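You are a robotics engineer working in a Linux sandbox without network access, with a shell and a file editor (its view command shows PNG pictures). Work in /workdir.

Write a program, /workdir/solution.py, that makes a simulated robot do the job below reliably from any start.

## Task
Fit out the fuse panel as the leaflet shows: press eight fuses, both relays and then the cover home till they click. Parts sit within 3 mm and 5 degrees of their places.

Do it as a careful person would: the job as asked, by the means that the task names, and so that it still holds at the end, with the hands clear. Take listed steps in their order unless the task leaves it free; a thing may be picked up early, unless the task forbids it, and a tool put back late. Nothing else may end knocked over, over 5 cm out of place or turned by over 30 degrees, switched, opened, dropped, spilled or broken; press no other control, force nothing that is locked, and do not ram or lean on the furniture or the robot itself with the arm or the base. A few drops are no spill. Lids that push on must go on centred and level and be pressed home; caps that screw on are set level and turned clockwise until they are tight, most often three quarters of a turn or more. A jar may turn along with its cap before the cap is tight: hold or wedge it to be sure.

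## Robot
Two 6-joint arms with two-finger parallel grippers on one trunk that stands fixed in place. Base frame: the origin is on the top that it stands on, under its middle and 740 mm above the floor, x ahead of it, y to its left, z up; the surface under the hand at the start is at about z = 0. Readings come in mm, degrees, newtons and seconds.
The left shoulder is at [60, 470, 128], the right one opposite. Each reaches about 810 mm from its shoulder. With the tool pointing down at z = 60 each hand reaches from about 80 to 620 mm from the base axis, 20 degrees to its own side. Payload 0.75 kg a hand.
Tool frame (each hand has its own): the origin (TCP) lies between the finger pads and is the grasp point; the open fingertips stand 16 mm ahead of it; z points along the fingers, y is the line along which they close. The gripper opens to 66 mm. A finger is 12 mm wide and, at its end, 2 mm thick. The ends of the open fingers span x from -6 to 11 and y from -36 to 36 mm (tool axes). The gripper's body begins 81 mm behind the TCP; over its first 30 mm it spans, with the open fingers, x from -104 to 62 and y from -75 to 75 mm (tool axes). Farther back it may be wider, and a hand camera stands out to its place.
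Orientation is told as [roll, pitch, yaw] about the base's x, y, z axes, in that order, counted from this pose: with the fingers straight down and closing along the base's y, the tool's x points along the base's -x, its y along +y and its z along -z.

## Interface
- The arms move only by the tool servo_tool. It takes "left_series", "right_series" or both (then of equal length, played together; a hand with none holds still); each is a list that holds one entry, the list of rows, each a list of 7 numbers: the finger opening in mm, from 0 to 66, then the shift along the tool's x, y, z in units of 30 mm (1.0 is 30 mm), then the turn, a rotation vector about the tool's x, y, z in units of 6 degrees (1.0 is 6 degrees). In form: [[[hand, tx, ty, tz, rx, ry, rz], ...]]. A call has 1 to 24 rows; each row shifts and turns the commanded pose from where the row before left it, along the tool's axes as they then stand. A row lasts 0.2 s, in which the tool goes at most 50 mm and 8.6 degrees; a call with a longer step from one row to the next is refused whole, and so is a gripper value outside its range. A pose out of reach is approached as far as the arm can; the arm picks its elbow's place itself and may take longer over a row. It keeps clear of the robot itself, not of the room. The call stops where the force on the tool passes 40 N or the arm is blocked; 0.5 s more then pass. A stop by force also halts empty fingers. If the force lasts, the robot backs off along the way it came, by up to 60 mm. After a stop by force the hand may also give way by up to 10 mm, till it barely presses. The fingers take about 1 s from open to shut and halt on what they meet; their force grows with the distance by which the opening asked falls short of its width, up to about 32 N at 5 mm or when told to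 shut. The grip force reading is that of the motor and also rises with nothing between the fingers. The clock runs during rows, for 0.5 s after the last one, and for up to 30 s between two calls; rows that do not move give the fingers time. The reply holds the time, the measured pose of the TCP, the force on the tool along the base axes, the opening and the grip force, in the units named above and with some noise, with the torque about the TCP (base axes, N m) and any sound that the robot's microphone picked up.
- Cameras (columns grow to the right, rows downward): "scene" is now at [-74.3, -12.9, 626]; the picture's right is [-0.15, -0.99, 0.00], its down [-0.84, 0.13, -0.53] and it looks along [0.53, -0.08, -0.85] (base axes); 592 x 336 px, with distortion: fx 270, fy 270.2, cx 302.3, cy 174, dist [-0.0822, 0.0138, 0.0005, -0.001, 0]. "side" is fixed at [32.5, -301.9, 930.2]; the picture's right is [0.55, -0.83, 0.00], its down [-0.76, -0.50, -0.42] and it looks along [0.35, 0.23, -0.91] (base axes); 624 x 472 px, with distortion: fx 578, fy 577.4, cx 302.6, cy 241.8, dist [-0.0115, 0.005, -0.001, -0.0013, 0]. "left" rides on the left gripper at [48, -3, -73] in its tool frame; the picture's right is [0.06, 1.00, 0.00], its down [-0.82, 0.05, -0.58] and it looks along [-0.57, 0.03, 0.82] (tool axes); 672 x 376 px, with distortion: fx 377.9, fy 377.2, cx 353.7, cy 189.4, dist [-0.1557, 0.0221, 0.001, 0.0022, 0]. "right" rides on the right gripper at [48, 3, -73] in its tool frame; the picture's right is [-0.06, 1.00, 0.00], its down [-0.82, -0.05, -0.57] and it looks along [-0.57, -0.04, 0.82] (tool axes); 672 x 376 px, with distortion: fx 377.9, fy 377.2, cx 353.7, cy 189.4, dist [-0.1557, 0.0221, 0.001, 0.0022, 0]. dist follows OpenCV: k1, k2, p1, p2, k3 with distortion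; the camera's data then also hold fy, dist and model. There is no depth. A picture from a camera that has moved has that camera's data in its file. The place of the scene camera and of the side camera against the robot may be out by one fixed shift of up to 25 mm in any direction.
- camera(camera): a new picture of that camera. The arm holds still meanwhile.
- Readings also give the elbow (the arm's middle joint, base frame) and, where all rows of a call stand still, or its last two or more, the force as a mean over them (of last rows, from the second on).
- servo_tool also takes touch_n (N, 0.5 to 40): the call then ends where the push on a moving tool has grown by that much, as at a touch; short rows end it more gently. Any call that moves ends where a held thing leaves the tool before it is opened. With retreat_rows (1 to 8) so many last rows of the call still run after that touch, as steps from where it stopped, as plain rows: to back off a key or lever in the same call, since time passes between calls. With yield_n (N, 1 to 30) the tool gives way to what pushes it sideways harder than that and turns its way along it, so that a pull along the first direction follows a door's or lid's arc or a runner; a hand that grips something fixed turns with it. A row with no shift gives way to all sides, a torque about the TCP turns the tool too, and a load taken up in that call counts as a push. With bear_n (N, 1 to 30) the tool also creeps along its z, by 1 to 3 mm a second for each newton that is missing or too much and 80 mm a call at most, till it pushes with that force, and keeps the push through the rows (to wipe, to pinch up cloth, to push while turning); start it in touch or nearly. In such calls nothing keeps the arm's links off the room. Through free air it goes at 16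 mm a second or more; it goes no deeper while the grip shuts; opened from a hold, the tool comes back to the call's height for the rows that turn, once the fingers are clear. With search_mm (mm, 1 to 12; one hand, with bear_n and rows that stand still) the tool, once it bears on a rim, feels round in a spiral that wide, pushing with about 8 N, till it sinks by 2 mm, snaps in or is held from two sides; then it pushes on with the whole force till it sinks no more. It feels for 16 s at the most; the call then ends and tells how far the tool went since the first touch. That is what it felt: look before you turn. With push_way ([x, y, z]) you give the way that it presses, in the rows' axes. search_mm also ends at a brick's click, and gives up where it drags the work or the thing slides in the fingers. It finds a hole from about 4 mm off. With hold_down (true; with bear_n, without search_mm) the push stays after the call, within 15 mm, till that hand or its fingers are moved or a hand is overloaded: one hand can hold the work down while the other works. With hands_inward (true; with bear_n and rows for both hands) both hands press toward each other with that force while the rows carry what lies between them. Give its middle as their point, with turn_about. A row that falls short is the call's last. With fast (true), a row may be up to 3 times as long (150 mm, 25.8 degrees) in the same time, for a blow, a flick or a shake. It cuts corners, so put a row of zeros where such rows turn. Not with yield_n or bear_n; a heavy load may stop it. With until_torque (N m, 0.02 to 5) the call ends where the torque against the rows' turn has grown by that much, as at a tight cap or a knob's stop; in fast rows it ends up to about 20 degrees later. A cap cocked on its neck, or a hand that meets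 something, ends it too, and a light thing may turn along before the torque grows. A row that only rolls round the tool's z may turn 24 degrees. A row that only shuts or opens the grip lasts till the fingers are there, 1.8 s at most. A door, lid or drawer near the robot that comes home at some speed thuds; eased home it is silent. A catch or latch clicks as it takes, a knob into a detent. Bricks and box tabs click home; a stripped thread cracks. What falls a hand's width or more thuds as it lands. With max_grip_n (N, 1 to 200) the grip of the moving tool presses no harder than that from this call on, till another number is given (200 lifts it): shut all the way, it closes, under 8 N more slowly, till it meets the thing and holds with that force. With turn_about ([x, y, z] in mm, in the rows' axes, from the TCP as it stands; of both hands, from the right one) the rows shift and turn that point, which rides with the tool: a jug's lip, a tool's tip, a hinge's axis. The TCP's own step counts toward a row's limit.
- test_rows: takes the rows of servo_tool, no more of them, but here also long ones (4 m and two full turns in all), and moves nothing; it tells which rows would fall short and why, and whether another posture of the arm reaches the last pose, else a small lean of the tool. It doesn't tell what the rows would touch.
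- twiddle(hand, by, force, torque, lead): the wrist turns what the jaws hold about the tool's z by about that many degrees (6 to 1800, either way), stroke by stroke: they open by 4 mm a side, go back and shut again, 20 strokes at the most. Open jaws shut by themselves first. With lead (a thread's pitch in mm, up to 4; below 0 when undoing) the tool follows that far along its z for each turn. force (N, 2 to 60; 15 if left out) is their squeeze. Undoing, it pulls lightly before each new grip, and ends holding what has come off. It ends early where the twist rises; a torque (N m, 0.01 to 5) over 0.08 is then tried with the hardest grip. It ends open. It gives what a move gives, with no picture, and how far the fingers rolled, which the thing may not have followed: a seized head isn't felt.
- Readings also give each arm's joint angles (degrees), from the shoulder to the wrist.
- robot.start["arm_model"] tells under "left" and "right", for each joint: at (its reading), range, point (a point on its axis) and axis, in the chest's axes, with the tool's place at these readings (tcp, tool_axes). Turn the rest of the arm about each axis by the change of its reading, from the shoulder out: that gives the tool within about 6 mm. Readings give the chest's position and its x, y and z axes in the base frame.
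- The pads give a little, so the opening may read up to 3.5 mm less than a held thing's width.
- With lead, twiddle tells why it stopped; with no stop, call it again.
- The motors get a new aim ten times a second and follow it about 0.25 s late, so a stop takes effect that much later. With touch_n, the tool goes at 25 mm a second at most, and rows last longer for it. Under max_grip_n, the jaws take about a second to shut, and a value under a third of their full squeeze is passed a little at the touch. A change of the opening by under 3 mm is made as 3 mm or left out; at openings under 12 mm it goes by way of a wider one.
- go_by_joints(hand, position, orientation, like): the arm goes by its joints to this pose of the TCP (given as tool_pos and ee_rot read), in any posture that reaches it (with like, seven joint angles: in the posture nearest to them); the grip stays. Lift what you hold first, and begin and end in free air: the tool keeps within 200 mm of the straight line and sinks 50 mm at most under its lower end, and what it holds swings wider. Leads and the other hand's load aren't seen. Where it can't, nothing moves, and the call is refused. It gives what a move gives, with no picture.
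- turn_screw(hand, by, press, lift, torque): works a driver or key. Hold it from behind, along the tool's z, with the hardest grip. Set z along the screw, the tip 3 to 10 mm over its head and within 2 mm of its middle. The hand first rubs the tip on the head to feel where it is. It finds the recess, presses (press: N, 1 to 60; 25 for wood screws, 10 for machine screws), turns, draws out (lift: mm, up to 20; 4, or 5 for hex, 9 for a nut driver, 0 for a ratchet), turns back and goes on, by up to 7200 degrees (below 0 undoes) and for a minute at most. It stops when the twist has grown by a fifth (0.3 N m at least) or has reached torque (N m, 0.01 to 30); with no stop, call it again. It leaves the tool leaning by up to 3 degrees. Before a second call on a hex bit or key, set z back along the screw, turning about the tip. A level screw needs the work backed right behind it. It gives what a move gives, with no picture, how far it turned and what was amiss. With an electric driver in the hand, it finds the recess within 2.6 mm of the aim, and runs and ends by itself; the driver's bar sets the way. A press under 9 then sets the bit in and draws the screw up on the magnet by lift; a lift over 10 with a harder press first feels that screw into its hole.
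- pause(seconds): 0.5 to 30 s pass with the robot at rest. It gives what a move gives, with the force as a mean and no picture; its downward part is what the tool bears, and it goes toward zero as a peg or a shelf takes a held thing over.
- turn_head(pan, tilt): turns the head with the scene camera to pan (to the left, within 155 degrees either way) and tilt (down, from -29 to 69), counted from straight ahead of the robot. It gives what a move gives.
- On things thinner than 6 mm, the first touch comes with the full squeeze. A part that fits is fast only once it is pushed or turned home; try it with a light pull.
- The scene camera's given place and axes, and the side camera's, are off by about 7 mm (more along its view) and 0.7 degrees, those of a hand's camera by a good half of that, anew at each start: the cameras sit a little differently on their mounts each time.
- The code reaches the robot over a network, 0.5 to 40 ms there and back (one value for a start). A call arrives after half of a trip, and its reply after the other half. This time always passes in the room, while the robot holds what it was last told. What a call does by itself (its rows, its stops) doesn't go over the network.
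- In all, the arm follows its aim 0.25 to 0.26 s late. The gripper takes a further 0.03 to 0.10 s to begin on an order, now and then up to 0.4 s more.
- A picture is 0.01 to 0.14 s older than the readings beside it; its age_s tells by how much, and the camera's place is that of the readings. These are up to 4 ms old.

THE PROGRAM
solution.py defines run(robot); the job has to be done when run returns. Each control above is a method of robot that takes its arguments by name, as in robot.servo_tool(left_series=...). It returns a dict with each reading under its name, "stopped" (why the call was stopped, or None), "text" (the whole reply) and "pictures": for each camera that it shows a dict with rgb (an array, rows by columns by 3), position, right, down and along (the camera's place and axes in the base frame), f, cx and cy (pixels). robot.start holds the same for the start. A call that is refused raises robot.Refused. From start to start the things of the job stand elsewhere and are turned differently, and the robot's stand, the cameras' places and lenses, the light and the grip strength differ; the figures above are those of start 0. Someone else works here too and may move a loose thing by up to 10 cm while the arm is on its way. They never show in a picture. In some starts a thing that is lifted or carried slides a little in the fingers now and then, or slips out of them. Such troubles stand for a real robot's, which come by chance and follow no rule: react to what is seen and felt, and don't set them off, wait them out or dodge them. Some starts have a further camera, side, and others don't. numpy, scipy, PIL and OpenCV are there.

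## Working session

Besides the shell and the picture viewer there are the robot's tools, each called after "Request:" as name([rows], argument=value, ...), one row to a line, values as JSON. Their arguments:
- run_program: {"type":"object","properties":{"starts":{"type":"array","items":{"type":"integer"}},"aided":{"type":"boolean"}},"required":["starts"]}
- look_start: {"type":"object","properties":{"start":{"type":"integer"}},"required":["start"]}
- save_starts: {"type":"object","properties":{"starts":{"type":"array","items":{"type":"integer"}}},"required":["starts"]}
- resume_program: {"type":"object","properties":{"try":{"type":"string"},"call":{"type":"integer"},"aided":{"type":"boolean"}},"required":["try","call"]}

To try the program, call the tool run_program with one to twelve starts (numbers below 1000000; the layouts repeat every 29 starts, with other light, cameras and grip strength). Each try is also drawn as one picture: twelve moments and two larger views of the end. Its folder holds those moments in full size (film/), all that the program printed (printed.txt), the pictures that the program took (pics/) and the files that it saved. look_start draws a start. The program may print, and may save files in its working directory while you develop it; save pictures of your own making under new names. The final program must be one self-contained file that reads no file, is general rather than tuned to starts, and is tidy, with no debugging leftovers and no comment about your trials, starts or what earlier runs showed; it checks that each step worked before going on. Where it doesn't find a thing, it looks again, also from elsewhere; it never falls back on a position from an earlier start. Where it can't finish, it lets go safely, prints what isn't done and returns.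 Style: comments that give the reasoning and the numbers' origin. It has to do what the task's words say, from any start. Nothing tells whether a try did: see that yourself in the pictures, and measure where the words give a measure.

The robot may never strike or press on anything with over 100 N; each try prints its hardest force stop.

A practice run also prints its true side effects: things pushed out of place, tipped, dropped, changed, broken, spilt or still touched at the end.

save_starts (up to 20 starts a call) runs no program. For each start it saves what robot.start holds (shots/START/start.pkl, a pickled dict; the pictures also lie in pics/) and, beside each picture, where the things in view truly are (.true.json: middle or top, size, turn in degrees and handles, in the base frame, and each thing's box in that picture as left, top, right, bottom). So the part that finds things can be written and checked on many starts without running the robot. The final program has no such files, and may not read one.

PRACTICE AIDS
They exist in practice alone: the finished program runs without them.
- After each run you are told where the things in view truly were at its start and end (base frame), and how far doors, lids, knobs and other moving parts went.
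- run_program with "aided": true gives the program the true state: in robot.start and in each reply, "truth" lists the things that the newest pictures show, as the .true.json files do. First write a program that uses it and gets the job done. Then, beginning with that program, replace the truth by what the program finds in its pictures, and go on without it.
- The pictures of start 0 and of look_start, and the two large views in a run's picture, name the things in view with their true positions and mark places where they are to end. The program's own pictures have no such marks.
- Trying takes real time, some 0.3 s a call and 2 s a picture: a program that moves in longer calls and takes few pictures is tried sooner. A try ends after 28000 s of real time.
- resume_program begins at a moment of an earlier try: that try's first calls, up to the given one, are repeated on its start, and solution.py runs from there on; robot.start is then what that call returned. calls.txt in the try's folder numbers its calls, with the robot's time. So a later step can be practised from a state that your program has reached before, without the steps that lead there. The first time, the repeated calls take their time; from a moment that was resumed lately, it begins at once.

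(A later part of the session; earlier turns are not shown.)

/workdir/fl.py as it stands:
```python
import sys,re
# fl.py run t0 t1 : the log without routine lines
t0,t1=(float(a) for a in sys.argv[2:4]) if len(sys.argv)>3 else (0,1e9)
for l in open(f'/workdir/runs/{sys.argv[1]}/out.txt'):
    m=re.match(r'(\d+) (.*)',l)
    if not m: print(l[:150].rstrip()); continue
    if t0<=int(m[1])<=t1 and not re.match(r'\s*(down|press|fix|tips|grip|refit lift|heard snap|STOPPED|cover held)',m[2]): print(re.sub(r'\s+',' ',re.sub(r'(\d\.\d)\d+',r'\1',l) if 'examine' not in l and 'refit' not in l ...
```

View /workdir/v/a.png

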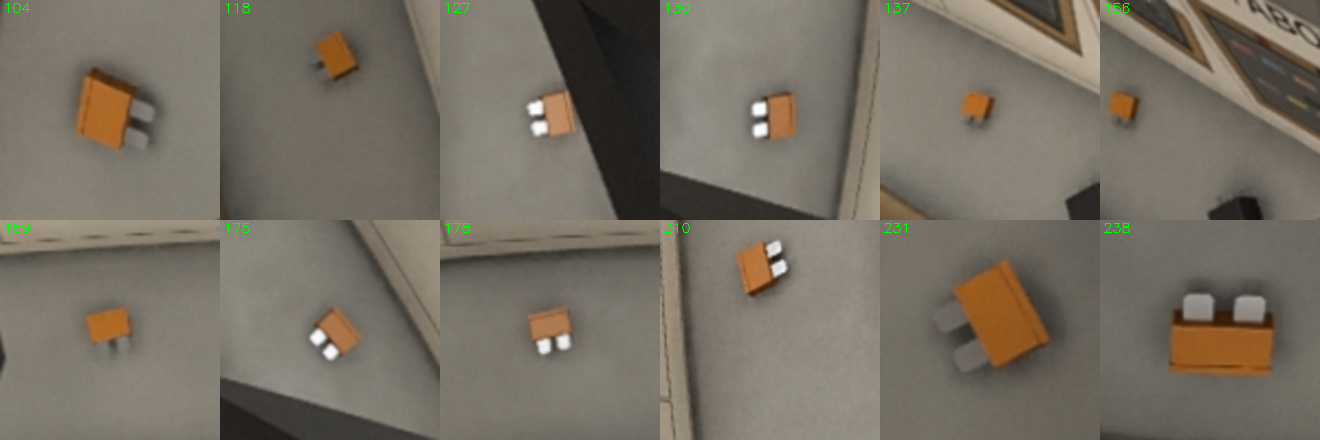

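```bash
cd /workdir && wc -l src/*.py && cat src/j_parts.py src/m_survey.py
```

```text
    87 src/a_geom.py
    61 src/b_view.py
   103 src/c_panel.py
    52 src/d_chain.py
   234 src/e_arm.py
    77 src/f_outline.py
   175 src/g_room.py
   174 src/h_plan.py
    44 src/i_ready.py
    97 src/j_parts.py
    91 src/k_locate.py
    72 src/l_fixtures.py
   139 src/m_survey.py
    78 src/n_choose.py
    81 src/n_fallen.py
   269 src/o_handle.py
    77 src/p_cover.py
   193 src/q_job.py
    23 src/x_drop.py
    36 src/x_exp.py
    40 src/x_log.py
     4 src/x_m1.py
     4 src/x_m2.py
    28 src/x_m3.py
  2239 total

# ---------------------------------------------------------------- telling the parts apart

# Against the table's grey: the span of hues in degrees, and the least chroma. Glare adds white,
# which leaves the hue as it is. Wood has the hue of orange, but under half its chroma.
COLOURS = {"red": (-15, 9, 0.25), "brown": (9, 25, 0.13), "orange": (25, 41, 0.44), "yellow": (41, 65, 0.3),
           "green": (105, 165, 0.18), "blue": (-165, -118, 0.25)}


def hue_and_chroma(tone):
    red, green, blue = np.moveaxis(tone, -1, 0)
    return np.arctan2(0.866 * (green - blue), red - (green + blue) / 2) / DEG, np.ptp(tone, axis=-1)


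def body_layer(name, view):
    """What fit_outline needs to find a part's edges: its own hue, or for a relay its darkness."""
    if name == "relay":
        return view, 1.1 - view.tone.mean(2), 0.05, RELAY.solids
    own = np.mean(COLOURS[name][:2]) * DEG
    return view, view.tone @ np.float32(np.cos(own - vec(0, 120, 240) * DEG)), 0.04, FUSE.solids


def head_layer(name, view):
    """The same for the face of its head alone: a relay's label is white, a fuse outshines the panel."""
    if name == "relay":
        return view, view.tone.mean(2), 0.05, [RELAY.head]
    return view, body_layer(name, view)[1] + 0.5 * view.tone.max(2), 0.045, [FUSE.head]


def painted(view, blocks, grow):
    """A mask of the pixels that show some blocks, each made larger by `grow`."""
    mask = np.zeros(view.clear.shape, np.uint8)
    for p, box in blocks:
        points = apply(p, skin(np.array(box) + vec(-grow, grow), 25))
        local = apply(inv(view.pose), points)
        points = points[local[:, 2] > 0.45 * norm(local)]
        if len(points) > 2:
            cv2.fillConvexPoly(mask, cv2.convexHull(view.project(points).round().astype(np.int32)), 1)
    return mask > 0


class Blob:
    """A patch of a part's colour: where its line of sight comes to rest, and how large it is there."""

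    def __init__(self, name, view, contour, room):
        self.name, self.view = name, view
        self.rim = cv2.convexHull(contour)[:, 0]
        self.rays = view.rays(self.rim)[:, :2].astype(np.float32)
        moments = cv2.moments(self.rays * 1000)
        self.ray = view.pose[:3, :3] @ vec(moments["m10"] / moments["m00"], moments["m01"] / moments["m00"], 1000) / 1000
        half = shape_of(name).half[2]
        # It lies on the highest top that is under its line of sight.
        self.level = max(level for level in LEVELS if level <= room.top_under(self.at(level + half)))
        self.point = self.at(self.level + half)

    def at(self, height):
        eye = self.view.pose[:3, 3]
        return eye + self.ray * (height - eye[2]) / min(self.ray[2], -0.05)

    def sides(self, point):
        """Its least and greatest side in mm, if it were at that point."""
        return np.sort(cv2.minAreaRect(self.rays * 1000)[1]) / 1000 * apply(inv(self.view.pose), point)[2]


def blobs_in(view, room):
    """All patches that may be a loose part, and the dark bars that may be the cover's handle."""
    scale = view.focal[0] / view.pose[2, 3]  # pixels to the mm
    hue, chroma = hue_and_chroma(cv2.GaussianBlur(view.tone, (0, 0), 0.7))
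    masks = [(name, (hue > low) & (hue <= high) & (chroma > least), chroma + 0.05) for name, (low, high, least) in COLOURS.items()]
    grey = cv2.blur(view.tone.max(2), (2, 2))
    table = np.where(painted(view, room.tops()[1:], 2.5) | (view.clear < 1), np.float32(1), grey)
    ground = np.minimum(cv2.morphologyEx(table, cv2.MORPH_CLOSE, np.ones((int(45 * scale),) * 2)), 1.1)  # wipes out a relay
    # A relay in the board's shadow only stands out at a darker level.
    masks += [("relay", (table < share * ground) & (chroma < 0.13), 1 / (grey + 0.02)) for share in 0.66 * 0.88 ** np.arange(9)]
    inside = cv2.erode(view.clear, np.ones((5, 5)), borderValue=0)
    blobs = []
    for name, mask, strength in masks:
        size = int((3 if name == "relay" else 1.2) * scale + 2) | 1
        mask = cv2.morphologyEx(np.uint8(mask), cv2.MORPH_OPEN, np.ones((size, size)))
        for contour in cv2.findContours(mask, cv2.RETR_EXTERNAL, cv2.CHAIN_APPROX_NONE)[0]:
            rim = np.float32(contour[:, 0])
            if cv2.contourArea(contour) < 25 or read_at(inside, rim[None]).mean() < 0.85:
                continue
            outward = (rim - rim.mean(0)) / (norm(rim - rim.mean(0))[:, None] + 1e-6)
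            inner, outer, beyond = (np.log(read_at(strength, (rim + way * outward)[None]) + 1e-3) for way in (-2, 2.5, 7))
            blob = Blob(name, view, contour, room)
            blob.sharp = np.median(inner - outer - np.clip(outer - beyond, 0, 0.15)) > 0.3  # unlike a shadow
            short, long = blob.sides(blob.point)
            if name == "relay" and blob.sharp and abs(blob.sides(blob.at(HANDLE_TOP))[1] - 48) < 9 and 7 < short < 30:
                blob.name, blob.point = "cover", blob.at(HANDLE_TOP - 3)
            elif not ((12 < short < 34 and 18 < long < 40) if name == "relay" else (blob.sharp and 2.5 < short < 20 and 11 < long < 26)):
                continue
            if (within(blob.point, TABLE.mean(0)[:2], np.ptp(TABLE, axis=0)[:2] / 2 + 40)
                    and not hidden(view.pose[:3, 3], blob.point[None], room.surroundings())[0]
                    and all(other.name != blob.name or norm(other.point - blob.point) > 10 or blob.sharp > other.sharp for other in blobs)):
                blobs.append(blob)
    return blobs

# ---------------------------------------------------------------- looking over the table

def sweep(arms, room, spots, distance):
    """Yield pictures, each of as many unseen spots as may be, till all in reach have been seen."""
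    unseen = np.ones(len(spots), bool)
    targets = np.unique((spots / 90).round() * 90, axis=0)
    for arm in arms:
        blank = arm.framed(arm.robot.start["pictures"][arm.side], OPEN)
        margin = int(2 * 14 * blank.focal[0] / distance)  # so that a part on the spot shows whole
        blank.clear = cv2.erode(blank.clear, np.ones((margin, margin)), borderValue=0)
        hands, shown = [], []
        for target in targets:
            for hand in vantages(arm, room, target, distance, (35, 15), 30):
                camera = hand @ inv(arm.tips)
                sight = spots - camera[:3, 3]
                seen = unseen & blank.shows(blank.project(spots, camera)) & (sight[:, 2] < -0.7 * norm(sight))
                seen[seen] = ~hidden(camera[:3, 3], spots[seen], room.fixtures())
                hands.append(hand)
                shown.append(seen)
        joints = np.array([arm.joints_for(hand) for hand in hands])
        while hands:
            gains = (np.array(shown) & unseen).sum(1)
            if gains.max() < max(3, 0.03 * unseen.sum()):
                break
            park_others(arms, arm, room)
            choice = (gains / (2 + np.abs(joints - arm.q).max(1))).argmax()
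            unseen &= ~shown[choice]
            yield look_from(arm, room, hands[choice])


def park_others(arms, arm, room):
    for other in arms:
        if other is not arm:
            park(other, room)


def nearest_first(arms, point):
    return sorted(arms, key=lambda arm: norm(apply(arm.base, arm.chain.shoulder) - point))


def close_look(arms, room, point, distance, unlike=()):
    """A view of a point by whichever arm gets there; None if neither does."""
    for arm in nearest_first(arms, point):
        park_others(arms, arm, room)
        view = watch(arm, room, point, distance, unlike)
        if view:
            return view
    return None


def blob_near(view, room, name, point, reach):
    blobs = [blob for blob in blobs_in(view, room) if blob.name == name and norm(blob.point - point) < reach]
    return min(blobs, key=lambda blob: norm(blob.point - point), default=None)


def examine(arms, room, name, point, level, view=None):
    """Measure the part that seems to lie there, from up to three sides; None if it is no such part.

    A close view that is already at hand may be enough, if it leaves no doubt.
    """
    sights, enough = [], 1 if view else 2
    while len(sights) < 3:
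        view = view or close_look(arms, room, point, 175, [seen for seen, _ in sights])
        if view is None:
            return None
        blob = blob_near(view, room, name, point, 10 if sights else 22)
        sights.append((view, blob.point if blob else point))
        found, quality, pins = locate(name, sights, level, room.props())
        dbg('  examine', name, len(sights), blob is not None, apply(found, shape_of(name).middle), found[2, :3], round(quality, 2), round(pins, 2))  #D
        if quality < 0.3 and len(sights) > 2 - enough:
            return None
        point, view = apply(found, shape_of(name).middle) if quality > 0.3 else point, None
        if len(sights) >= enough and quality > 0.6 - 0.05 * len(sights) and pins > 0.12 / len(sights):
            break
    return Part(name, found) if quality > 0.4 else None


def examine_cover(arms, room, point):
    views = []
    for distance in (260, 300):
        view = close_look(arms, room, point, distance, views)
        blob = view and blob_near(view, room, "cover", point, 25)
        if blob:
            found, share = locate_cover(blob)
            dbg('  cover', found[:2, 3], yaw_of(found) / DEG, share)  #D
            if share > 0.3:
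                return found
        views += [view] if view else []
    return None


def candidates_in(views, room):
    """Patches that may be something that is lacking: the cover's handle first, then the likeliest."""
    rated = []
    for blob in (blob for view in views for blob in blobs_in(view, room) if room.lacks(blob.name)):
        if blob.name == "cover":
            rated.append((blob, locate_cover(blob)[1] - 0.2))
        else:
            _, quality, pins = locate(blob.name, [(blob.view, blob.point)], blob.level, room.props())
            rated.append((blob, quality + min(pins, 0.3) + 0.1 * blob.sharp - 0.45))

    def promise(candidate):
        blob, merit = candidate
        alike = [m for other, m in rated if other.name == blob.name and norm(other.point - blob.point) < 15]
        dud = any(norm(blob.point - place) < 15 for place in room.duds)
        return blob.name == "cover", not dud, np.mean(alike) * min(len(alike), 3) ** 0.5 + 0.01 * merit

    return [blob for blob, merit in sorted(rated, key=promise, reverse=True) if merit > -0.1]


def search(arms, room, middle, radius, distance):
    """Look over the table round a point for all that is lacking, and put what is found in the room."""
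    spots = TABLE[norm((TABLE - middle)[:, :2]) < radius]
    spots = spots + np.outer([room.top_under(spot) + 4 for spot in spots], Z)
    spots = spots[distances(spots, room.surroundings()) > 3]
    if room.lacks("cover"):
        spots = np.vstack([spots, spots[::3] * vec(1, 1, 0) + Z * HANDLE_TOP])
    views = list(sweep(arms, room, spots, distance))
    dbg('search', middle, radius, len(views))  #D
    if room.holder is None:
        room.holder = find_holder(views, room)
        dbg('holder', None if room.holder is None else room.holder[:2, 3])  #D
    tried = [(part.name, part.middle) for part in room.parts]
    for blob in candidates_in(views, room):
        if not room.lacks(blob.name) or any(name == blob.name and norm(blob.point - place) < 14 for name, place in tried):
            continue
        if blob.name == "cover":
            room.cover = found = examine_cover(arms, room, blob.point)
        elif room.cover is not None and hidden(blob.view.pose[:3, 3], blob.point[None], [(room.cover, COVER_HANDLE)])[0]:
            continue
        else:
            found = examine(arms, room, blob.name, blob.point, blob.level)
            if found and all(norm(found.middle - part.middle) > 4 for part in room.parts):
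                room.parts.append(found)
                tried.append((found.name, found.middle))
        tried.append((blob.name, blob.point))
        if found is None:
            room.duds.append(blob.point)
```

```bash
cd /workdir && python3 fl.py 025_start66 0 330 | cut -c1-220 | head -120
```

```text
118 leaflet (array([174.1, -0.8]), np.float64(0.2)) 
196 search [0. 0. 0.] 900 17 
196 holder [1.4 -202.1] 
210 cover [-53.6 247.2] 0.4 0.9 
219 examine yellow 1 True [2.9 -133.16 2.46] [0. 0. 1.] 0.86 0.57 
224 examine yellow 2 True [2.75 -133. 2.46] [0. 0. 1.] 0.8 1.91 
231 examine brown 1 False [140.84 57.23 2.46] [0. 0. 1.] 0.85 0.18 
238 examine brown 2 False [140.8 57.04 2.46] [0. 0. 1.] 0.75 0.83 
245 examine blue 1 True [-4.62 -295.82 2.46] [0. 0. 1.] 0.86 0.64 
250 examine blue 2 True [-4.57 -295.8 2.46] [0. 0. 1.] 0.77 1.4 
256 examine red 1 True [-101.52 -102.01 2.46] [0. 0. 1.] 0.89 0.15 
261 examine red 2 True [-101.62 -102.34 2.46] [0. 0. 1.] 0.79 0.11 
266 examine relay 1 True [71.78 -290.44 7.5 ] [0. 0. 1.] 0.65 0.32 
271 examine relay 2 True [71.61 -290.54 7.5 ] [0. 0. 1.] 0.66 0.81 
277 examine relay 1 True [121.96 -60.21 7.5 ] [0. 0. 1.] 0.6 0.19 
282 examine relay 2 True [122.23 -59.16 7.5 ] [0. 0. 1.] 0.63 0.75 
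295 examine green 1 True [-77.34 131.94 2.46] [0. 0. 1.] 0.83 0.21 
300 examine green 2 True [-77.48 131.57 2.46] [0. 0. 1.] 0.74 0.91 
310 examine red 1 True [-148.41 -274.12 2.46] [0. 0. 1.] 0.89 0.1 
315 examine red 2 True [-148.83 -274.08 2.46] [0. 0. 1.] 0.82 0.93 
322 examine orange 1 True [141. 56.67 2.46] [0. 0. 1.] 0.85 0.23 
330 examine orange 2 True [140.95 56.62 2.46] [0. 0. 1.] 0.73 0.93 
```

```bash
cd /workdir && cat src/a_geom.py src/b_view.py src/c_panel.py src/d_chain.py
```

```text
from itertools import islice, product

import cv2
import numpy as np
from scipy import ndimage
from scipy.spatial.transform import Rotation

# ---------------------------------------------------------------- geometry
# Lengths are in mm and angles in radians unless a name says otherwise. A pose is a 4 x 4 matrix.

DEG = np.pi / 180
X, Y, Z = np.eye(3)


def vec(*values):
    return np.array(values, float)


def rot(rotvec):
    return cv2.Rodrigues(np.asarray(rotvec, float))[0]


def rotvec(matrix):
    return Rotation.from_matrix(matrix).as_rotvec()


def pose(matrix=np.eye(3), place=(0, 0, 0)):
    result = np.eye(4)
    result[:3, :3] = matrix
    result[:3, 3] = place
    return result


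def flat_pose(x, y, yaw, z=0.0):
    return pose(rot(Z * yaw), (x, y, z))


def inv(p):
    return pose(p[:3, :3].T, -p[:3, :3].T @ p[:3, 3])


def apply(p, points):
    return np.asarray(points, float) @ p[:3, :3].T + p[:3, 3]


def shifted(p, shift):
    return pose(p[:3, :3], p[:3, 3] + shift)


def nudged(p, step):
    """The pose shifted by step[:3] and turned by step[3:], both along its own axes."""
    return p @ pose(rot(step[3:]), step[:3])


def difference(a, b):
    """The step for which nudged(a, step) is b."""
    d = inv(a) @ b
    return np.r_[d[:3, 3], rotvec(d[:3, :3])]


def yaw_of(p):
    return np.arctan2(p[1, 0], p[0, 0])


def norm(v):
    return np.linalg.norm(v, axis=-1)


def pointing_down(yaw=0.0, lean=0.0):
    """Tool axes with the fingers down; lean > 0 lifts the side of the hand's camera."""
    return rot(Z * yaw) @ rot(Y * (np.pi + lean))


def solve(residuals, start, steps, rounds=8, soft=None):
    """Gauss-Newton with numeric slopes; residuals beyond `soft` lose their weight (Cauchy)."""
    x = np.array(start, float)
    steps = np.broadcast_to(steps, x.shape)
    for _ in range(rounds):
        r = residuals(x)
        slopes = np.array([residuals(x + d) - r for d in np.diag(steps)]).T
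        weight = np.ones_like(r) if soft is None else 1 / np.sqrt(1 + (r / soft) ** 2)
        change = np.linalg.lstsq(slopes * weight[:, None], -r * weight, rcond=None)[0]
        x += change * steps
        if np.abs(change).max() < 0.1:
            break
    return x



# ---------------------------------------------------------------- pictures

class View:
    """A picture, its lens, and the camera's pose: `given` by the robot, `pose` as best known."""

    def __init__(self, picture):
        self.rgb = picture["rgb"].astype(np.float32)
        self.focal = vec(picture["f"], picture["fy"])
        self.middle = vec(picture["cx"], picture["cy"])
        self.dist = np.array(picture["dist"], float)
        axes = np.column_stack([picture[key] for key in ("right", "down", "along")])
        self.given = self.pose = pose(rot(rotvec(axes)), picture["position"])
        self.tone = None  # the picture in units of the bare table's colour
        self.clear = np.ones(self.rgb.shape[:2], np.float32)  # 0 where the fingers hide the scene

    def project(self, points, camera=None):
        local = apply(inv(self.pose if camera is None else camera), points)
        depth = np.maximum(local[..., 2], 1e-3)
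        x, y = local[..., 0] / depth, local[..., 1] / depth
        r2 = np.minimum(x * x + y * y, 2.5)  # beyond the picture's corners the lens model folds back
        k1, k2, p1, p2, k3 = self.dist
        radial = 1 + r2 * (k1 + r2 * (k2 + r2 * k3))
        bent = np.stack([x * radial + 2 * p1 * x * y + p2 * (r2 + 2 * x * x),
                         y * radial + 2 * p2 * x * y + p1 * (r2 + 2 * y * y)], -1)
        return np.clip(bent * self.focal + self.middle, -9999, 9999)

    def rays(self, pixels):
        """Lines of sight in the camera's axes, of depth 1."""
        bent = (np.asarray(pixels, float) - self.middle) / self.focal
        flat = cv2.undistortPointsIter(bent.reshape(-1, 1, 2), np.eye(3), self.dist, None, None,
                                       (cv2.TERM_CRITERIA_COUNT, 30, 0))[:, 0]
        return np.c_[flat, np.ones(len(flat))].reshape(bent.shape[:-1] + (3,))

    def hit(self, pixels, height):
        rays = self.rays(pixels) @ self.pose[:3, :3].T
        return self.pose[:3, 3] + rays * ((height - self.pose[2, 3]) / rays[..., 2:])

    def shows(self, pixels):
        """Which of a list of pixels lie in the picture and beside the fingers."""
        return read_at(self.clear, pixels[None])[0] > 0.99 if len(pixels) else np.zeros(0, bool)

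    def sample(self, image, points):
        """An image of this view's size, read at a grid of points in the room; 0 outside the picture."""
        return read_at(image, self.project(points))


def read_at(image, pixels):
    return cv2.remap(image, pixels.astype(np.float32), None, cv2.INTER_LINEAR)


def grid(x_span, y_span, step, height):
    """Points of a level plane: rows go along x, columns along y."""
    x, y = np.meshgrid(np.arange(x_span[0], x_span[1] + step / 2, step),
                       np.arange(y_span[0], y_span[1] + step / 2, step), indexing="ij")
    return np.stack([x, y, np.full(x.shape, float(height))], -1)


def within(points, centre, half):
    return (np.abs(points[..., :len(half)] - centre) <= half).all(-1)


# ---------------------------------------------------------------- the panel
# The panel is screwed down, so it serves as the frame of the room: the origin is on the table
# under its middle, x points away from the robot, y to the left. All sizes were measured in
# rectified pictures.

PLATE_TOP = 40.0
PLATE, TIER, BOARD = vec(51, 94), vec(57, 100), vec(72, 118)  # half sizes of its three steps
FAR, NEAR = 30.0, -17.0  # x of the two rows of sockets

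# The leaflet's steps 2 to 4 in its order: the part and the middle of its socket.
SOCKETS = [("green", FAR, -27), ("orange", FAR, 6), ("blue", FAR, 39), ("red", FAR, 72),
           ("blue", NEAR, -27), ("red", NEAR, 6), ("yellow", NEAR, 39), ("brown", NEAR, 72),
           ("relay", FAR, -68), ("relay", NEAR, -68)]

# The white words by the sockets are sharp landmarks: x and y of the ink's centroid, y of the
# word's middle, and its length. All are 7 mm high, and each pair of rows is one label.
WORDS = np.array([
    (21.22, 72.67, 72.4, 17.8), (12.89, 72.37, 72.4, 13.0),  # PUMP 10 A
    (21.02, 39.52, 39.4, 21.1), (12.92, 39.55, 39.5, 13.0),  # FRIDGE 15 A
    (20.97, 6.34, 6.3, 17.3), (12.79, 6.43, 6.4, 9.6),  # HOOD 5 A
    (20.87, -26.89, -26.8, 16.5), (12.84, -26.62, -26.8, 13.8),  # SLIDE 30 A
    (16.65, -67.72, -68.0, 17.9), (8.19, -67.41, -68.0, 18.6),  # PUMP RELAY
    (-26.21, 71.98, 72.3, 21.3), (-34.50, 71.96, 72.4, 14.5),  # LIGHTS 7.5 A
    (-25.90, 39.56, 39.3, 14.5), (-34.52, 39.95, 39.6, 13.9),  # STEP 20 A
    (-26.20, 6.19, 6.4, 10.9), (-34.45, 6.29, 6.3, 13.1),  # FAN 10 A
    (-26.15, -26.76, -26.7, 22.5), (-34.45, -26.76, -26.8, 13.0),  # HEATER 15 A
    (-30.44, -67.79, -68.0, 14.5), (-38.74, -67.36, -68.0, 18.6)])  # STEP RELAY


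def match_panel(view, x_span, y_span, yaws, scales=(1.0,)):
    """Lay the picture flat and slide a drawing of the ten labels over its small bright spots.

    Returns the correlation, the panel's pose and the scale at which it fits best.
    """
    step, half = 2.0, vec(56, 100)
    stencil = grid(*np.c_[-half, half], step, PLATE_TOP)
    area = grid(x_span + half[0] * vec(-1, 1), y_span + half[1] * vec(-1, 1), step, PLATE_TOP)
    light = view.sample(cv2.GaussianBlur(view.rgb.min(2), (0, 0), 0.8), area) + 8
    ground = cv2.morphologyEx(light, cv2.MORPH_OPEN, np.ones((11, 11)))  # 22 mm: higher than a label
    ink = np.clip(np.log(light / ground), 0, 0.7) * (view.sample(view.clear, area) > 0.99)
    best = 0.0, np.eye(4), 1.0
    for yaw in yaws:
        for scale in scales:
            local = stencil @ rot(Z * yaw) / scale
            drawing = np.any([within(local, (x, y), (4, length / 2)) for x, _, y, length in WORDS], axis=0)
            scores = cv2.matchTemplate(ink, cv2.GaussianBlur(np.float32(drawing), (0, 0), 1), cv2.TM_CCOEFF_NORMED)
            row, column = np.unravel_index(scores.argmax(), scores.shape)
            if scores.max() > best[0]:
                best = scores.max(), flat_pose(x_span[0] + row * step, y_span[0] + column * step, yaw), scale
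    return best


def sight_words(view, rough):
    """Centroids of the words (if rough: of whole labels) that are in full view: (points, pixels)."""
    white = view.rgb.min(2)  # coloured fuses are dark in their weakest channel
    points, pixels = [], []
    for words in WORDS.reshape(-1, 2 if rough else 1, 4):
        x, y = np.average(words[:, :2], axis=0, weights=words[:, 3])
        half = vec(np.ptp(words[:, 0]) / 2 + 3.5, words[:, 3].max() / 2)
        middle = vec(words[:, 0].mean(), words[0, 2])
        reach = half + (vec(6, 5) if rough else vec(0.6, 2))  # lines are 1.2 apart, labels over 10
        window = grid(*np.c_[middle - reach, middle + reach], 0.25, PLATE_TOP)
        if view.sample(view.clear, window)[within(window, middle, half + 0.5)].min() < 0.99:
            continue
        patch = view.sample(white, window) * (view.sample(view.clear, window) > 0.99)
        ground, peak = np.percentile(patch[patch > 0], (15, 97))
        ink = np.clip((patch - ground) / (peak - ground + 1) - 0.2, 0, 0.6)
        inked = window[ink > 0.25][:, :2]
        # A word that is partly hidden, or has something bright beside it, has the wrong size.
        if peak < 1.35 * ground or not len(inked) or np.abs(np.ptp(inked, axis=0) - 2 * half).max() > (4 if rough else 1.3):
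            continue
        points.append((x, y, PLATE_TOP))
        pixels.append(view.project(np.average(window.reshape(-1, 3), axis=0, weights=ink.ravel())))
    return np.reshape(points, (-1, 3)), np.reshape(pixels, (-1, 2))


def fit_camera(view, doubt, passes):
    """Correct view.pose by the words, given its doubt (mm, radians). Returns how many words agree."""
    before, spread = view.pose, np.repeat(doubt, 3)
    for rough in passes:
        points, pixels = sight_words(view, rough)
        if not len(points):
            return 0
        # In pixels: the picture's grain, and 0.15 mm for uneven light on the word.
        noise = np.hypot(0.3, 0.15 * view.focal[0] / norm(points - before[:3, 3])) * (5 if rough else 1)

        def residuals(step):
            return np.r_[((view.project(points, nudged(before, step)) - pixels) / noise[:, None]).ravel(), step / spread]

        steps, soft = np.repeat((0.05, 2e-4), 3), np.r_[np.full(pixels.size, 2), np.full(6, np.inf)]
        start = solve(residuals, difference(before, view.pose), steps, 2)
        view.pose = nudged(before, solve(residuals, start, steps, soft=soft))
    return int((norm(view.project(points) - pixels) < 3.3 * noise).sum())


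def lock_on(view):
    """Find the camera's pose from the panel when it may be off by several cm and degrees."""
    _, seen, scale = match_panel(view, (-70, 70), (-70, 70), np.arange(-9, 10, 3) * DEG, (0.92, 0.96, 1, 1.04, 1.08))
    view.pose = inv(seen) @ view.pose
    view.pose[:3, 3] = (view.pose[:3, 3] - Z * PLATE_TOP) / scale + Z * PLATE_TOP
    return fit_camera(view, (30, 6 * DEG), (True, True, True, False, False))

# ---------------------------------------------------------------- arms

class Chain:
    """One arm as waist, shoulder, elbow and a roll-pitch-roll wrist, with sizes from arm_model.

    Joint values are those of the right arm; the left one, its mirror image, counts three of them
    the other way round.
    """

    def __init__(self, model, chest):
        used = [0, 1, 3, 4, 5, 6]
        points = np.array(model["point"])[used]
        mirror = np.sign(model["axis"][0][2])
        self.shoulder = points[1] + chest
        upper, fore = points[2] - points[1], points[4] - points[2]
        self.lengths = norm(upper), norm(fore), norm(model["tcp"] - points[4])
        self.crank = np.arccos(upper[2] / norm(upper)) * np.sign(upper[:2] @ fore[:2]) - model["at"][1] * DEG
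        limits = np.array(model["range"])[used] * vec(mirror, 1, 1, mirror, 1, mirror)[:, None] * DEG
        self.low, self.high = limits.min(1), limits.max(1)
        # Turned 76.8 degrees inward the arm meets the robot's body (test_rows says so).
        self.low[0], self.high[0] = sorted(vec(-60, 76.6) * mirror * DEG)

    def elbow(self, q):
        return self.shoulder + rot(Z * q[0]) @ rot(Y * (q[1] + self.crank)) @ Z * self.lengths[0]

    def forward(self, q):
        fore = rot(Z * q[0]) @ rot(Y * (q[1] + q[2]))
        axes = fore @ rot(Z * q[3]) @ rot(Y * q[4]) @ rot(Z * q[5])
        return pose(axes, self.elbow(q) + fore[:, 2] * self.lengths[1] + axes[:, 2] * self.lengths[2])

    def joints(self, p):
        """Joint values with the elbow up and the wrist bent down; a wrist out of reach is pulled in."""
        upper, fore, hand = self.lengths
        wrist = p[:3, 3] - p[:3, 2] * hand - self.shoulder
        span = min(norm(wrist), upper + fore - 1e-6)
        slope = np.arctan2(norm(wrist[:2]), wrist[2])
        at_shoulder = np.arccos(np.clip((upper ** 2 + span ** 2 - fore ** 2) / (2 * upper * span), -1, 1))
        at_wrist = np.arccos(np.clip((fore ** 2 + span ** 2 - upper ** 2) / (2 * fore * span), -1, 1))
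        waist, lift = np.arctan2(wrist[1], wrist[0]), slope - at_shoulder - self.crank
        m = (rot(Z * waist) @ rot(Y * (slope + at_wrist))).T @ p[:3, :3]
        return vec(waist, lift, slope + at_wrist - lift, np.arctan2(m[1, 2], m[0, 2]),
                   np.arccos(np.clip(m[2, 2], -1, 1)), np.arctan2(m[2, 1], -m[2, 0]))

    def margin(self, q):
        """How far the joints are from their stops, a stretched elbow and a straight wrist.

        The waist counts threefold: it bears no weight, and a degree of it moves the hand a long way.
        """
        stops = np.minimum(q - self.low, self.high - q) * vec(3, 1, 1, 1, 1, 1)
        return min(stops.min(), q[2] - self.crank - 14 * DEG, q[4] - 15 * DEG)
```

```bash
cd /workdir && cat src/e_arm.py src/f_outline.py
```

```text
class Setback(Exception):
    """A step did not work out; the caller makes the arm safe, looks again and tries anew."""


OPEN = 66.0
FULL_GRIP, LIGHT_GRIP = 200, 8  # in N; held by two corners, a part squirts out of the full one
TIP_HALF = 5.0  # a finger ends in a straight edge 10 mm long, along the hand's x

# Outline of a finger, measured in the other hand's pictures: depth behind the tip, x from and to,
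# and y of the inner and outer face beyond half the opening.
FINGER = np.array([(0, -5, 5, 0, 1.5), (25, -15, 13, 1.5, 13), (45, -23, 22, 3, 22), (65, -31, 34, 5, 24),
                   (85, -33, 34, 6, 24)])

# Joint stiffness in N mm per radian, from the force readings against the joints' lag.
STIFFNESS = vec(400, 150, 250, 100, 200, 50) * 1e3

# Friction lets a joint stand still while its aim turns round; this is a little under that angle.
SLACK = vec(0.25, 1.0, 0.6, 0, 0, 0) * DEG


class Arm:
    """An arm with its camera. Its `hand` pose lies in the panel's frame, midway between the tips.

    The readings are off by some mm and degrees, so the hand is reckoned through a model that is
    fitted to views of the panel: base pose, an offset for each joint, and the camera's mount. The
    tips are then measured in the camera's own picture, which ties them to all that it sees.
    """

    def __init__(self, robot, side, room):
        self.robot, self.side, self.room = robot, side, room
        self.chain = Chain(robot.start["arm_model"][side], robot.start["chest position"])
        self.clicks = 0
        self.read(robot.start)
        self.given_mount = inv(self.chain.forward(self.q)) @ View(robot.start["pictures"][side]).given
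        self.first_base = room.robot_base
        self.model = np.zeros(18)
        self.base, self.offsets, self.mount = self.unpack(self.model)
        self.tips = inv(self.given_mount) @ pose(place=16 * Z)  # the hand's pose as the camera sees it
        self.tips_doubt = 8.0
        self.trim = np.eye(4)  # what the last close look at the panel adds to the model
        self.sightings, self.brightest, self.grey = [], 0, 128
        self.gap_aim, self.squeeze = OPEN, FULL_GRIP
        self.held, self.load = None, np.zeros((0, 3))  # the thing in the fingers, and points on it in the hand's frame
        self.resume()

    # ---- model

    def unpack(self, model):
        return nudged(np.eye(4), model[:6]) @ self.first_base, model[6:12], nudged(self.given_mount, model[12:])

    def camera_at(self, q):
        return self.trim @ self.base @ self.chain.forward(q + self.offsets) @ self.mount

    def hand_at(self, q):
        return self.camera_at(q) @ self.tips

    def joints_for(self, hand):
        return self.chain.joints(inv(self.trim @ self.base) @ hand @ inv(self.mount @ self.tips)) - self.offsets

    @property
    def hand(self):
        return self.hand_at(self.q)

    def learn(self, view):
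        """Fit the model anew, with one more view whose pose is known from the panel."""
        self.sightings.append((self.q, view.pose @ self.tips))
        # Doubts: the first guess of the panel on a level table, the joints' zeros, the mount.
        doubt = np.r_[30, 30, 2, vec(0.2, 0.2, 4, 2, 2, 2, 2, 2, 2) * DEG, 6, 6, 6, vec(0.6, 0.6, 0.6) * DEG]
        scatter = np.repeat((0.5, 0.3 * DEG), 3)

        def residuals(model):
            base, offsets, mount = self.unpack(model)
            misses = [difference(seen, base @ self.chain.forward(q + offsets) @ mount @ self.tips) / scatter
                      for q, seen in self.sightings]
            return np.r_[np.ravel(misses), model / doubt]

        self.model = solve(residuals, self.model, doubt / 100, 4, 3 if len(self.sightings) > 4 else None)
        self.base, self.offsets, self.mount = self.unpack(self.model)

    # ---- seeing

    def framed(self, picture, gap):
        """A view of this hand's camera, with the fingers at that opening masked out."""
        view = View(picture)
        view.pose = self.camera_at(self.q)
        for way in (-1, 1):
            outline = np.array([[(x, way * (gap / 2 + y), -row[0]) for x in row[1:3] for y in row[3:]] for row in FINGER])
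            for piece in zip(outline, outline[1:]):
                ahead = np.maximum(apply(self.tips, np.vstack(piece)), (-np.inf, -np.inf, 6))  # their roots lie beside the lens
                pixels = view.project(ahead, np.eye(4))
                cv2.fillConvexPoly(view.clear, cv2.convexHull(pixels.round().astype(np.int32)), 0)
        margin = 2 * int(4 * self.tips_doubt) + 1  # a mm at the tips is four pixels
        view.clear = cv2.erode(view.clear, np.ones((margin, margin)))
        return view

    def look(self):
        reply = self.robot.camera(camera=self.side)
        self.listen(reply)
        view = self.framed(reply["pictures"][self.side], self.gap + (self.held is not None))
        if self.gap > OPEN - 1:
            self.brightest = np.maximum(self.brightest, view.rgb.mean(2))
        colour = self.room.table_colour(view)
        self.grey = self.grey if colour is None else colour
        view.tone = view.rgb / np.float32(self.grey)
        return view

    def find_tips(self, view):
        """Measure the open fingers' tips: they are what stayed dark in all pictures so far."""
        corners = []
        for way in (-1, 1):
            expected = view.project(apply(self.tips, (TIP_HALF, way * OPEN / 2, 0)), np.eye(4))
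            window = expected + grid((-70, 70), (-70, 70), 0.25, 0)[..., :2]
            patch = cv2.GaussianBlur(read_at(self.brightest, window), (0, 0), 1.5)
            dark, light = np.percentile(patch, (8, 70))
            labels, _ = ndimage.label(patch < (dark + light) / 2)
            finger = window[labels == np.bincount(labels[labels > 0], minlength=2).argmax()]
            if light < 1.5 * dark or not len(finger):
                return False
            corners.append(finger[np.argmax(finger @ vec(-way, -1))] + vec(-way, -1) * 0.4)  # blur rounds it off
        rays = view.rays(corners)
        depths, miss = np.linalg.lstsq(np.c_[-rays[0], rays[1]], OPEN * self.tips[:3, 1], rcond=None)[:2]
        found = pose(self.tips[:3, :3], depths @ rays / 2 - TIP_HALF * self.tips[:3, 0])
        if miss[0] > 1.5 ** 2 or norm(difference(self.tips, found)) > 20:
            return False
        self.sightings = [(q, seen @ inv(self.tips) @ found) for q, seen in self.sightings]
        self.tips, self.tips_doubt = found, 0.5
        return True

    # ---- moving

    def listen(self, reply):
        self.clicks += any(sound in str(reply.get("heard")) for sound in ("snap", "click"))

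    def read(self, reply):
        self.listen(reply)
        axes = Rotation.from_euler("xyz", reply[self.side + "_ee_rot"], degrees=True).as_matrix()
        self.q = self.chain.joints(pose(axes @ pointing_down(), reply[self.side + "_tool_pos"]))
        self.gap = reply[self.side + "_finger_gap"]
        self.force = np.array(reply[self.side + "_force"])
        self.reply = reply

    def resume(self):
        """Rows count from the robot's own aim, which a stop changes: set it to where the arm is."""
        tool = self.chain.forward(self.q)
        angles = Rotation.from_matrix(tool[:3, :3] @ pointing_down().T).as_euler("xyz", degrees=True)
        self.aim, self.slack = self.q, np.zeros(6)
        try:
            self.read(self.robot.go_by_joints(hand=self.side, position=tool[:3, 3].tolist(), orientation=angles.tolist(),
                                              like=self.reply[self.side + "_joint angles"]))
        except self.robot.Refused as refusal:
            print("The arm keeps its old aim, which is near:", refusal)

    def play(self, path, gap=None):
        """Go through a list of joint values, in as many rows as the servo's limits ask for."""
        self.gap_aim = self.gap_aim if gap is None else float(np.clip(gap, 0, OPEN))
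        rows = []
        for goal in np.clip(np.reshape(path, (-1, 6)), self.chain.low, self.chain.high):
            count = 1
            while True:
                poses = [self.chain.forward(q) for q in np.linspace(self.aim, goal, count + 1)]
                steps = np.array([difference(a, b) for a, b in zip(poses, poses[1:])])
                excess = max(norm(steps[:, :3]).max() / 40, norm(steps[:, 3:]).max() / (8.4 * DEG))
                if excess <= 1:
                    break
                count = max(count + 1, int(count * excess))
            rows += [[self.gap_aim, *(step[:3] / 30).tolist(), *(step[3:] / (6 * DEG)).tolist()] for step in steps]
            self.slack = np.clip(self.slack + goal - self.aim, -SLACK / 2, SLACK / 2)
            self.aim = goal
        for first in range(0, len(rows), 24):
            clicks = self.clicks
            self.read(self.robot.servo_tool(max_grip_n=self.squeeze, **{self.side + "_series": [rows[first:first + 24]]}))
            if self.reply["stopped"] or "out of reach" in self.reply["text"]:
                stopped, clicked, self.aim = self.reply["stopped"], self.clicks > clicks, self.q
                if clicked or not stopped:
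                    self.resume()
                if clicked:  # it was the jolt of a part going home
                    return
                raise Setback(stopped or "the arm fell short")

    def rest(self, rows=1, gap=None):
        self.play([self.aim] * rows, gap)

    def line(self, start, goal, pace=15.0):
        """Joint values along a straight way between two hand poses, `pace` mm a row."""
        step = difference(start, goal)
        count = int(np.ceil(max(norm(step[:3]) / pace, norm(step[3:]) / (4 * DEG), 1)))
        return [self.joints_for(nudged(start, step * k / count)) for k in range(1, count + 1)]

    def shift(self, by, pace=15.0, gap=None):
        aimed = self.hand_at(self.aim)
        self.play(self.line(aimed, shifted(aimed, by), pace), gap)

    def steer(self, goal):
        """Turn each joint by what it is off; one that turns round has its slack taken up as well."""
        hand = self.hand
        turn = rotvec(goal[:3, :3] @ hand[:3, :3].T)
        turn *= np.clip(1 - 0.4 * DEG / (norm(turn) + 1e-9), 0, 0.8)  # the servo is deaf to 0.4 degrees
        want = self.joints_for(pose(rot(turn) @ hand[:3, :3], goal[:3, 3])) - self.q
        take_up = (np.sign(want) * SLACK / 2 - self.slack) * np.clip(np.abs(want) / (0.08 * DEG), 0, 1)
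        count = 1 + int(norm(goal[:3, 3] - hand[:3, 3]) / 10)
        self.play(np.linspace(self.aim + take_up, self.aim + take_up + want, count + 1)[1:])

    def sink(self, goal, within=0.6):
        """Come down onto a pose in shrinking steps; false if something holds the hand up before.

        The shoulder's slack is over a centimetre in height, so fine moves only ever go down.
        """
        stuck = 0.0
        for count in range(15):
            miss = self.hand[:3, 3] - goal[:3, 3]
            astray = norm(miss[:2]) - within
            if miss[2] < 0.5 and (astray < 0 or miss[2] < -0.5):
                break
            # A long drop swerves, so the hand gets into line while it is still over the neighbours, 10 mm high.
            keep = max(13 if miss[2] > 22 else min(0.3 * miss[2], 4), 2 * astray, min(6 * astray, 13) * (count < 6))
            drop = max(miss[2] - keep * (miss[2] > 1.5), 0)
            before = self.aim
            self.steer(shifted(goal, Z * (miss[2] - drop)))
            if self.force[2] > 8:  # friction alone reads under 6 N on the way down
                self.play([(before + self.aim) / 2])
                return False
            sunk = miss[2] + goal[2, 3] - self.hand[2, 3]
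            stuck = stuck + drop if sunk < 0.25 * drop else 0.0
            if stuck > 5:
                return False
        return True

    def yielding(self, force, point):
        """How far to aim the joints ahead so that their springs push with `force` at `point`."""
        local = apply(inv(self.hand), point)
        slopes = [(apply(self.hand_at(self.q + d), local) - point) / 1e-4 for d in np.eye(6) * 1e-4]
        return np.array(slopes) @ force / STIFFNESS

# ---------------------------------------------------------------- outlines

def corners_of(box):
    return np.array(np.meshgrid(*box, indexing="ij"), float).reshape(3, -1).T


def outline(view, corners, p):
    """Points on the silhouette of some convex solids at pose p, a few pixels apart, and the outward normals."""
    pixels = [view.project(apply(p, c)).astype(np.float32) for c in corners]
    hulls = [cv2.convexHull(uv, returnPoints=False)[:, 0] for uv in pixels]
    sides = []
    for uv, hull in zip(pixels, hulls):
        along = uv[np.roll(hull, -1)] - uv[hull]
        sides.append(along[:, ::-1] * vec(1, -1) / (norm(along)[:, None] + 1e-9))
    points, normals = [np.zeros((0, 3))], [np.zeros((0, 2))]
    for k, hull in enumerate(hulls):
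        for a, b, normal in zip(hull, np.roll(hull, -1), sides[k]):
            length = norm(pixels[k][b] - pixels[k][a])
            if not 4 < length < 1000:
                continue
            share = np.linspace(2, length - 2, min(int(length / 2), 30))[:, None] / length
            line = corners[k][a] + share * (corners[k][b] - corners[k][a])
            just_outside = view.project(apply(p, line)) + 0.2 * normal
            for uv, other, outward in zip(pixels, hulls, sides):
                covered = (((just_outside[:, None] - uv[other]) * outward).sum(-1) < 0).all(1)
                line, just_outside = line[~covered], just_outside[~covered]
            points.append(line)
            normals.append(np.tile(normal, (len(line), 1)))
    return np.vstack(points), np.vstack(normals)


def find_edges(image, pixels, normals, reach, floor):
    """Where, along each normal, an image of `how much like the thing` drops to nothing.

    The drop is judged against the level inside, so that a dim face counts as much as a bright one.
    Returns the offsets in pixels and whether a drop above `floor` was there.
    """
    steps = np.arange(-reach - 2, reach + 2.1, 0.5)
    lines = pixels[:, None] + normals[:, None] * steps[:, None]
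    sideways = normals[:, None, ::-1] * vec(1, -1)
    profile = np.mean([read_at(image, lines + side * sideways) for side in (-1, 0, 1)], axis=0)
    drop = profile[:, :-8] - profile[:, 8:]
    slope = np.maximum(profile[:, :-2] - profile[:, 2:], 0)
    score = drop * slope[:, 3:-3] / (np.abs(profile[:, :-8]) + np.abs(profile[:, 8:]) + 4 * floor) ** 1.7
    best, each = score.argmax(1), np.arange(len(pixels))
    near = best[:, None] + np.arange(7)
    weight = slope[each[:, None], near] ** 2 + 1e-12
    return (weight * steps[1:-1][near]).sum(1) / weight.sum(1), drop[each, best] > floor


def fit_outline(layers, prior, doubt, reaches, start=None):
    """The pose, near `prior` within `doubt` (six values along its axes), whose outlines fit best.

    A layer is (view, image, floor, solids). Returns the pose and, for each layer, the share of its
    visible outline that lies on an edge.
    """
    step = np.zeros(6) if start is None else difference(prior, start)
    for reach in reaches:
        sightings = []
        for view, image, floor, solids in layers:
            points, normals = outline(view, solids, nudged(prior, step))
            pixels = view.project(apply(nudged(prior, step), points))
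            visible = view.shows(pixels)
            points, normals, pixels = points[visible], normals[visible], pixels[visible]
            offsets, found = find_edges(image, pixels, normals, reach, floor) if len(points) else (np.zeros(0), [])
            edges = pixels + normals * offsets[:, None]
            sightings.append((view, points[found], normals[found], edges[found], len(points)))

        def misses(s):
            p = nudged(prior, s)
            return [((view.project(apply(p, points)) - edges) * normals).sum(1) for view, points, normals, edges, _ in sightings]

        noise, count = 0.2 + 0.15 * reach, sum(map(len, misses(step)))
        step = solve(lambda s: np.r_[np.concatenate(misses(s)) / noise, s / doubt], step, np.repeat((0.02, 1e-3), 3), 5,
                     np.r_[np.ones(count), np.full(6, 9)])
    return nudged(prior, step), [(np.abs(miss) < 1).sum() / max(seen[-1], 12) for miss, seen in zip(misses(step), sightings)]
```

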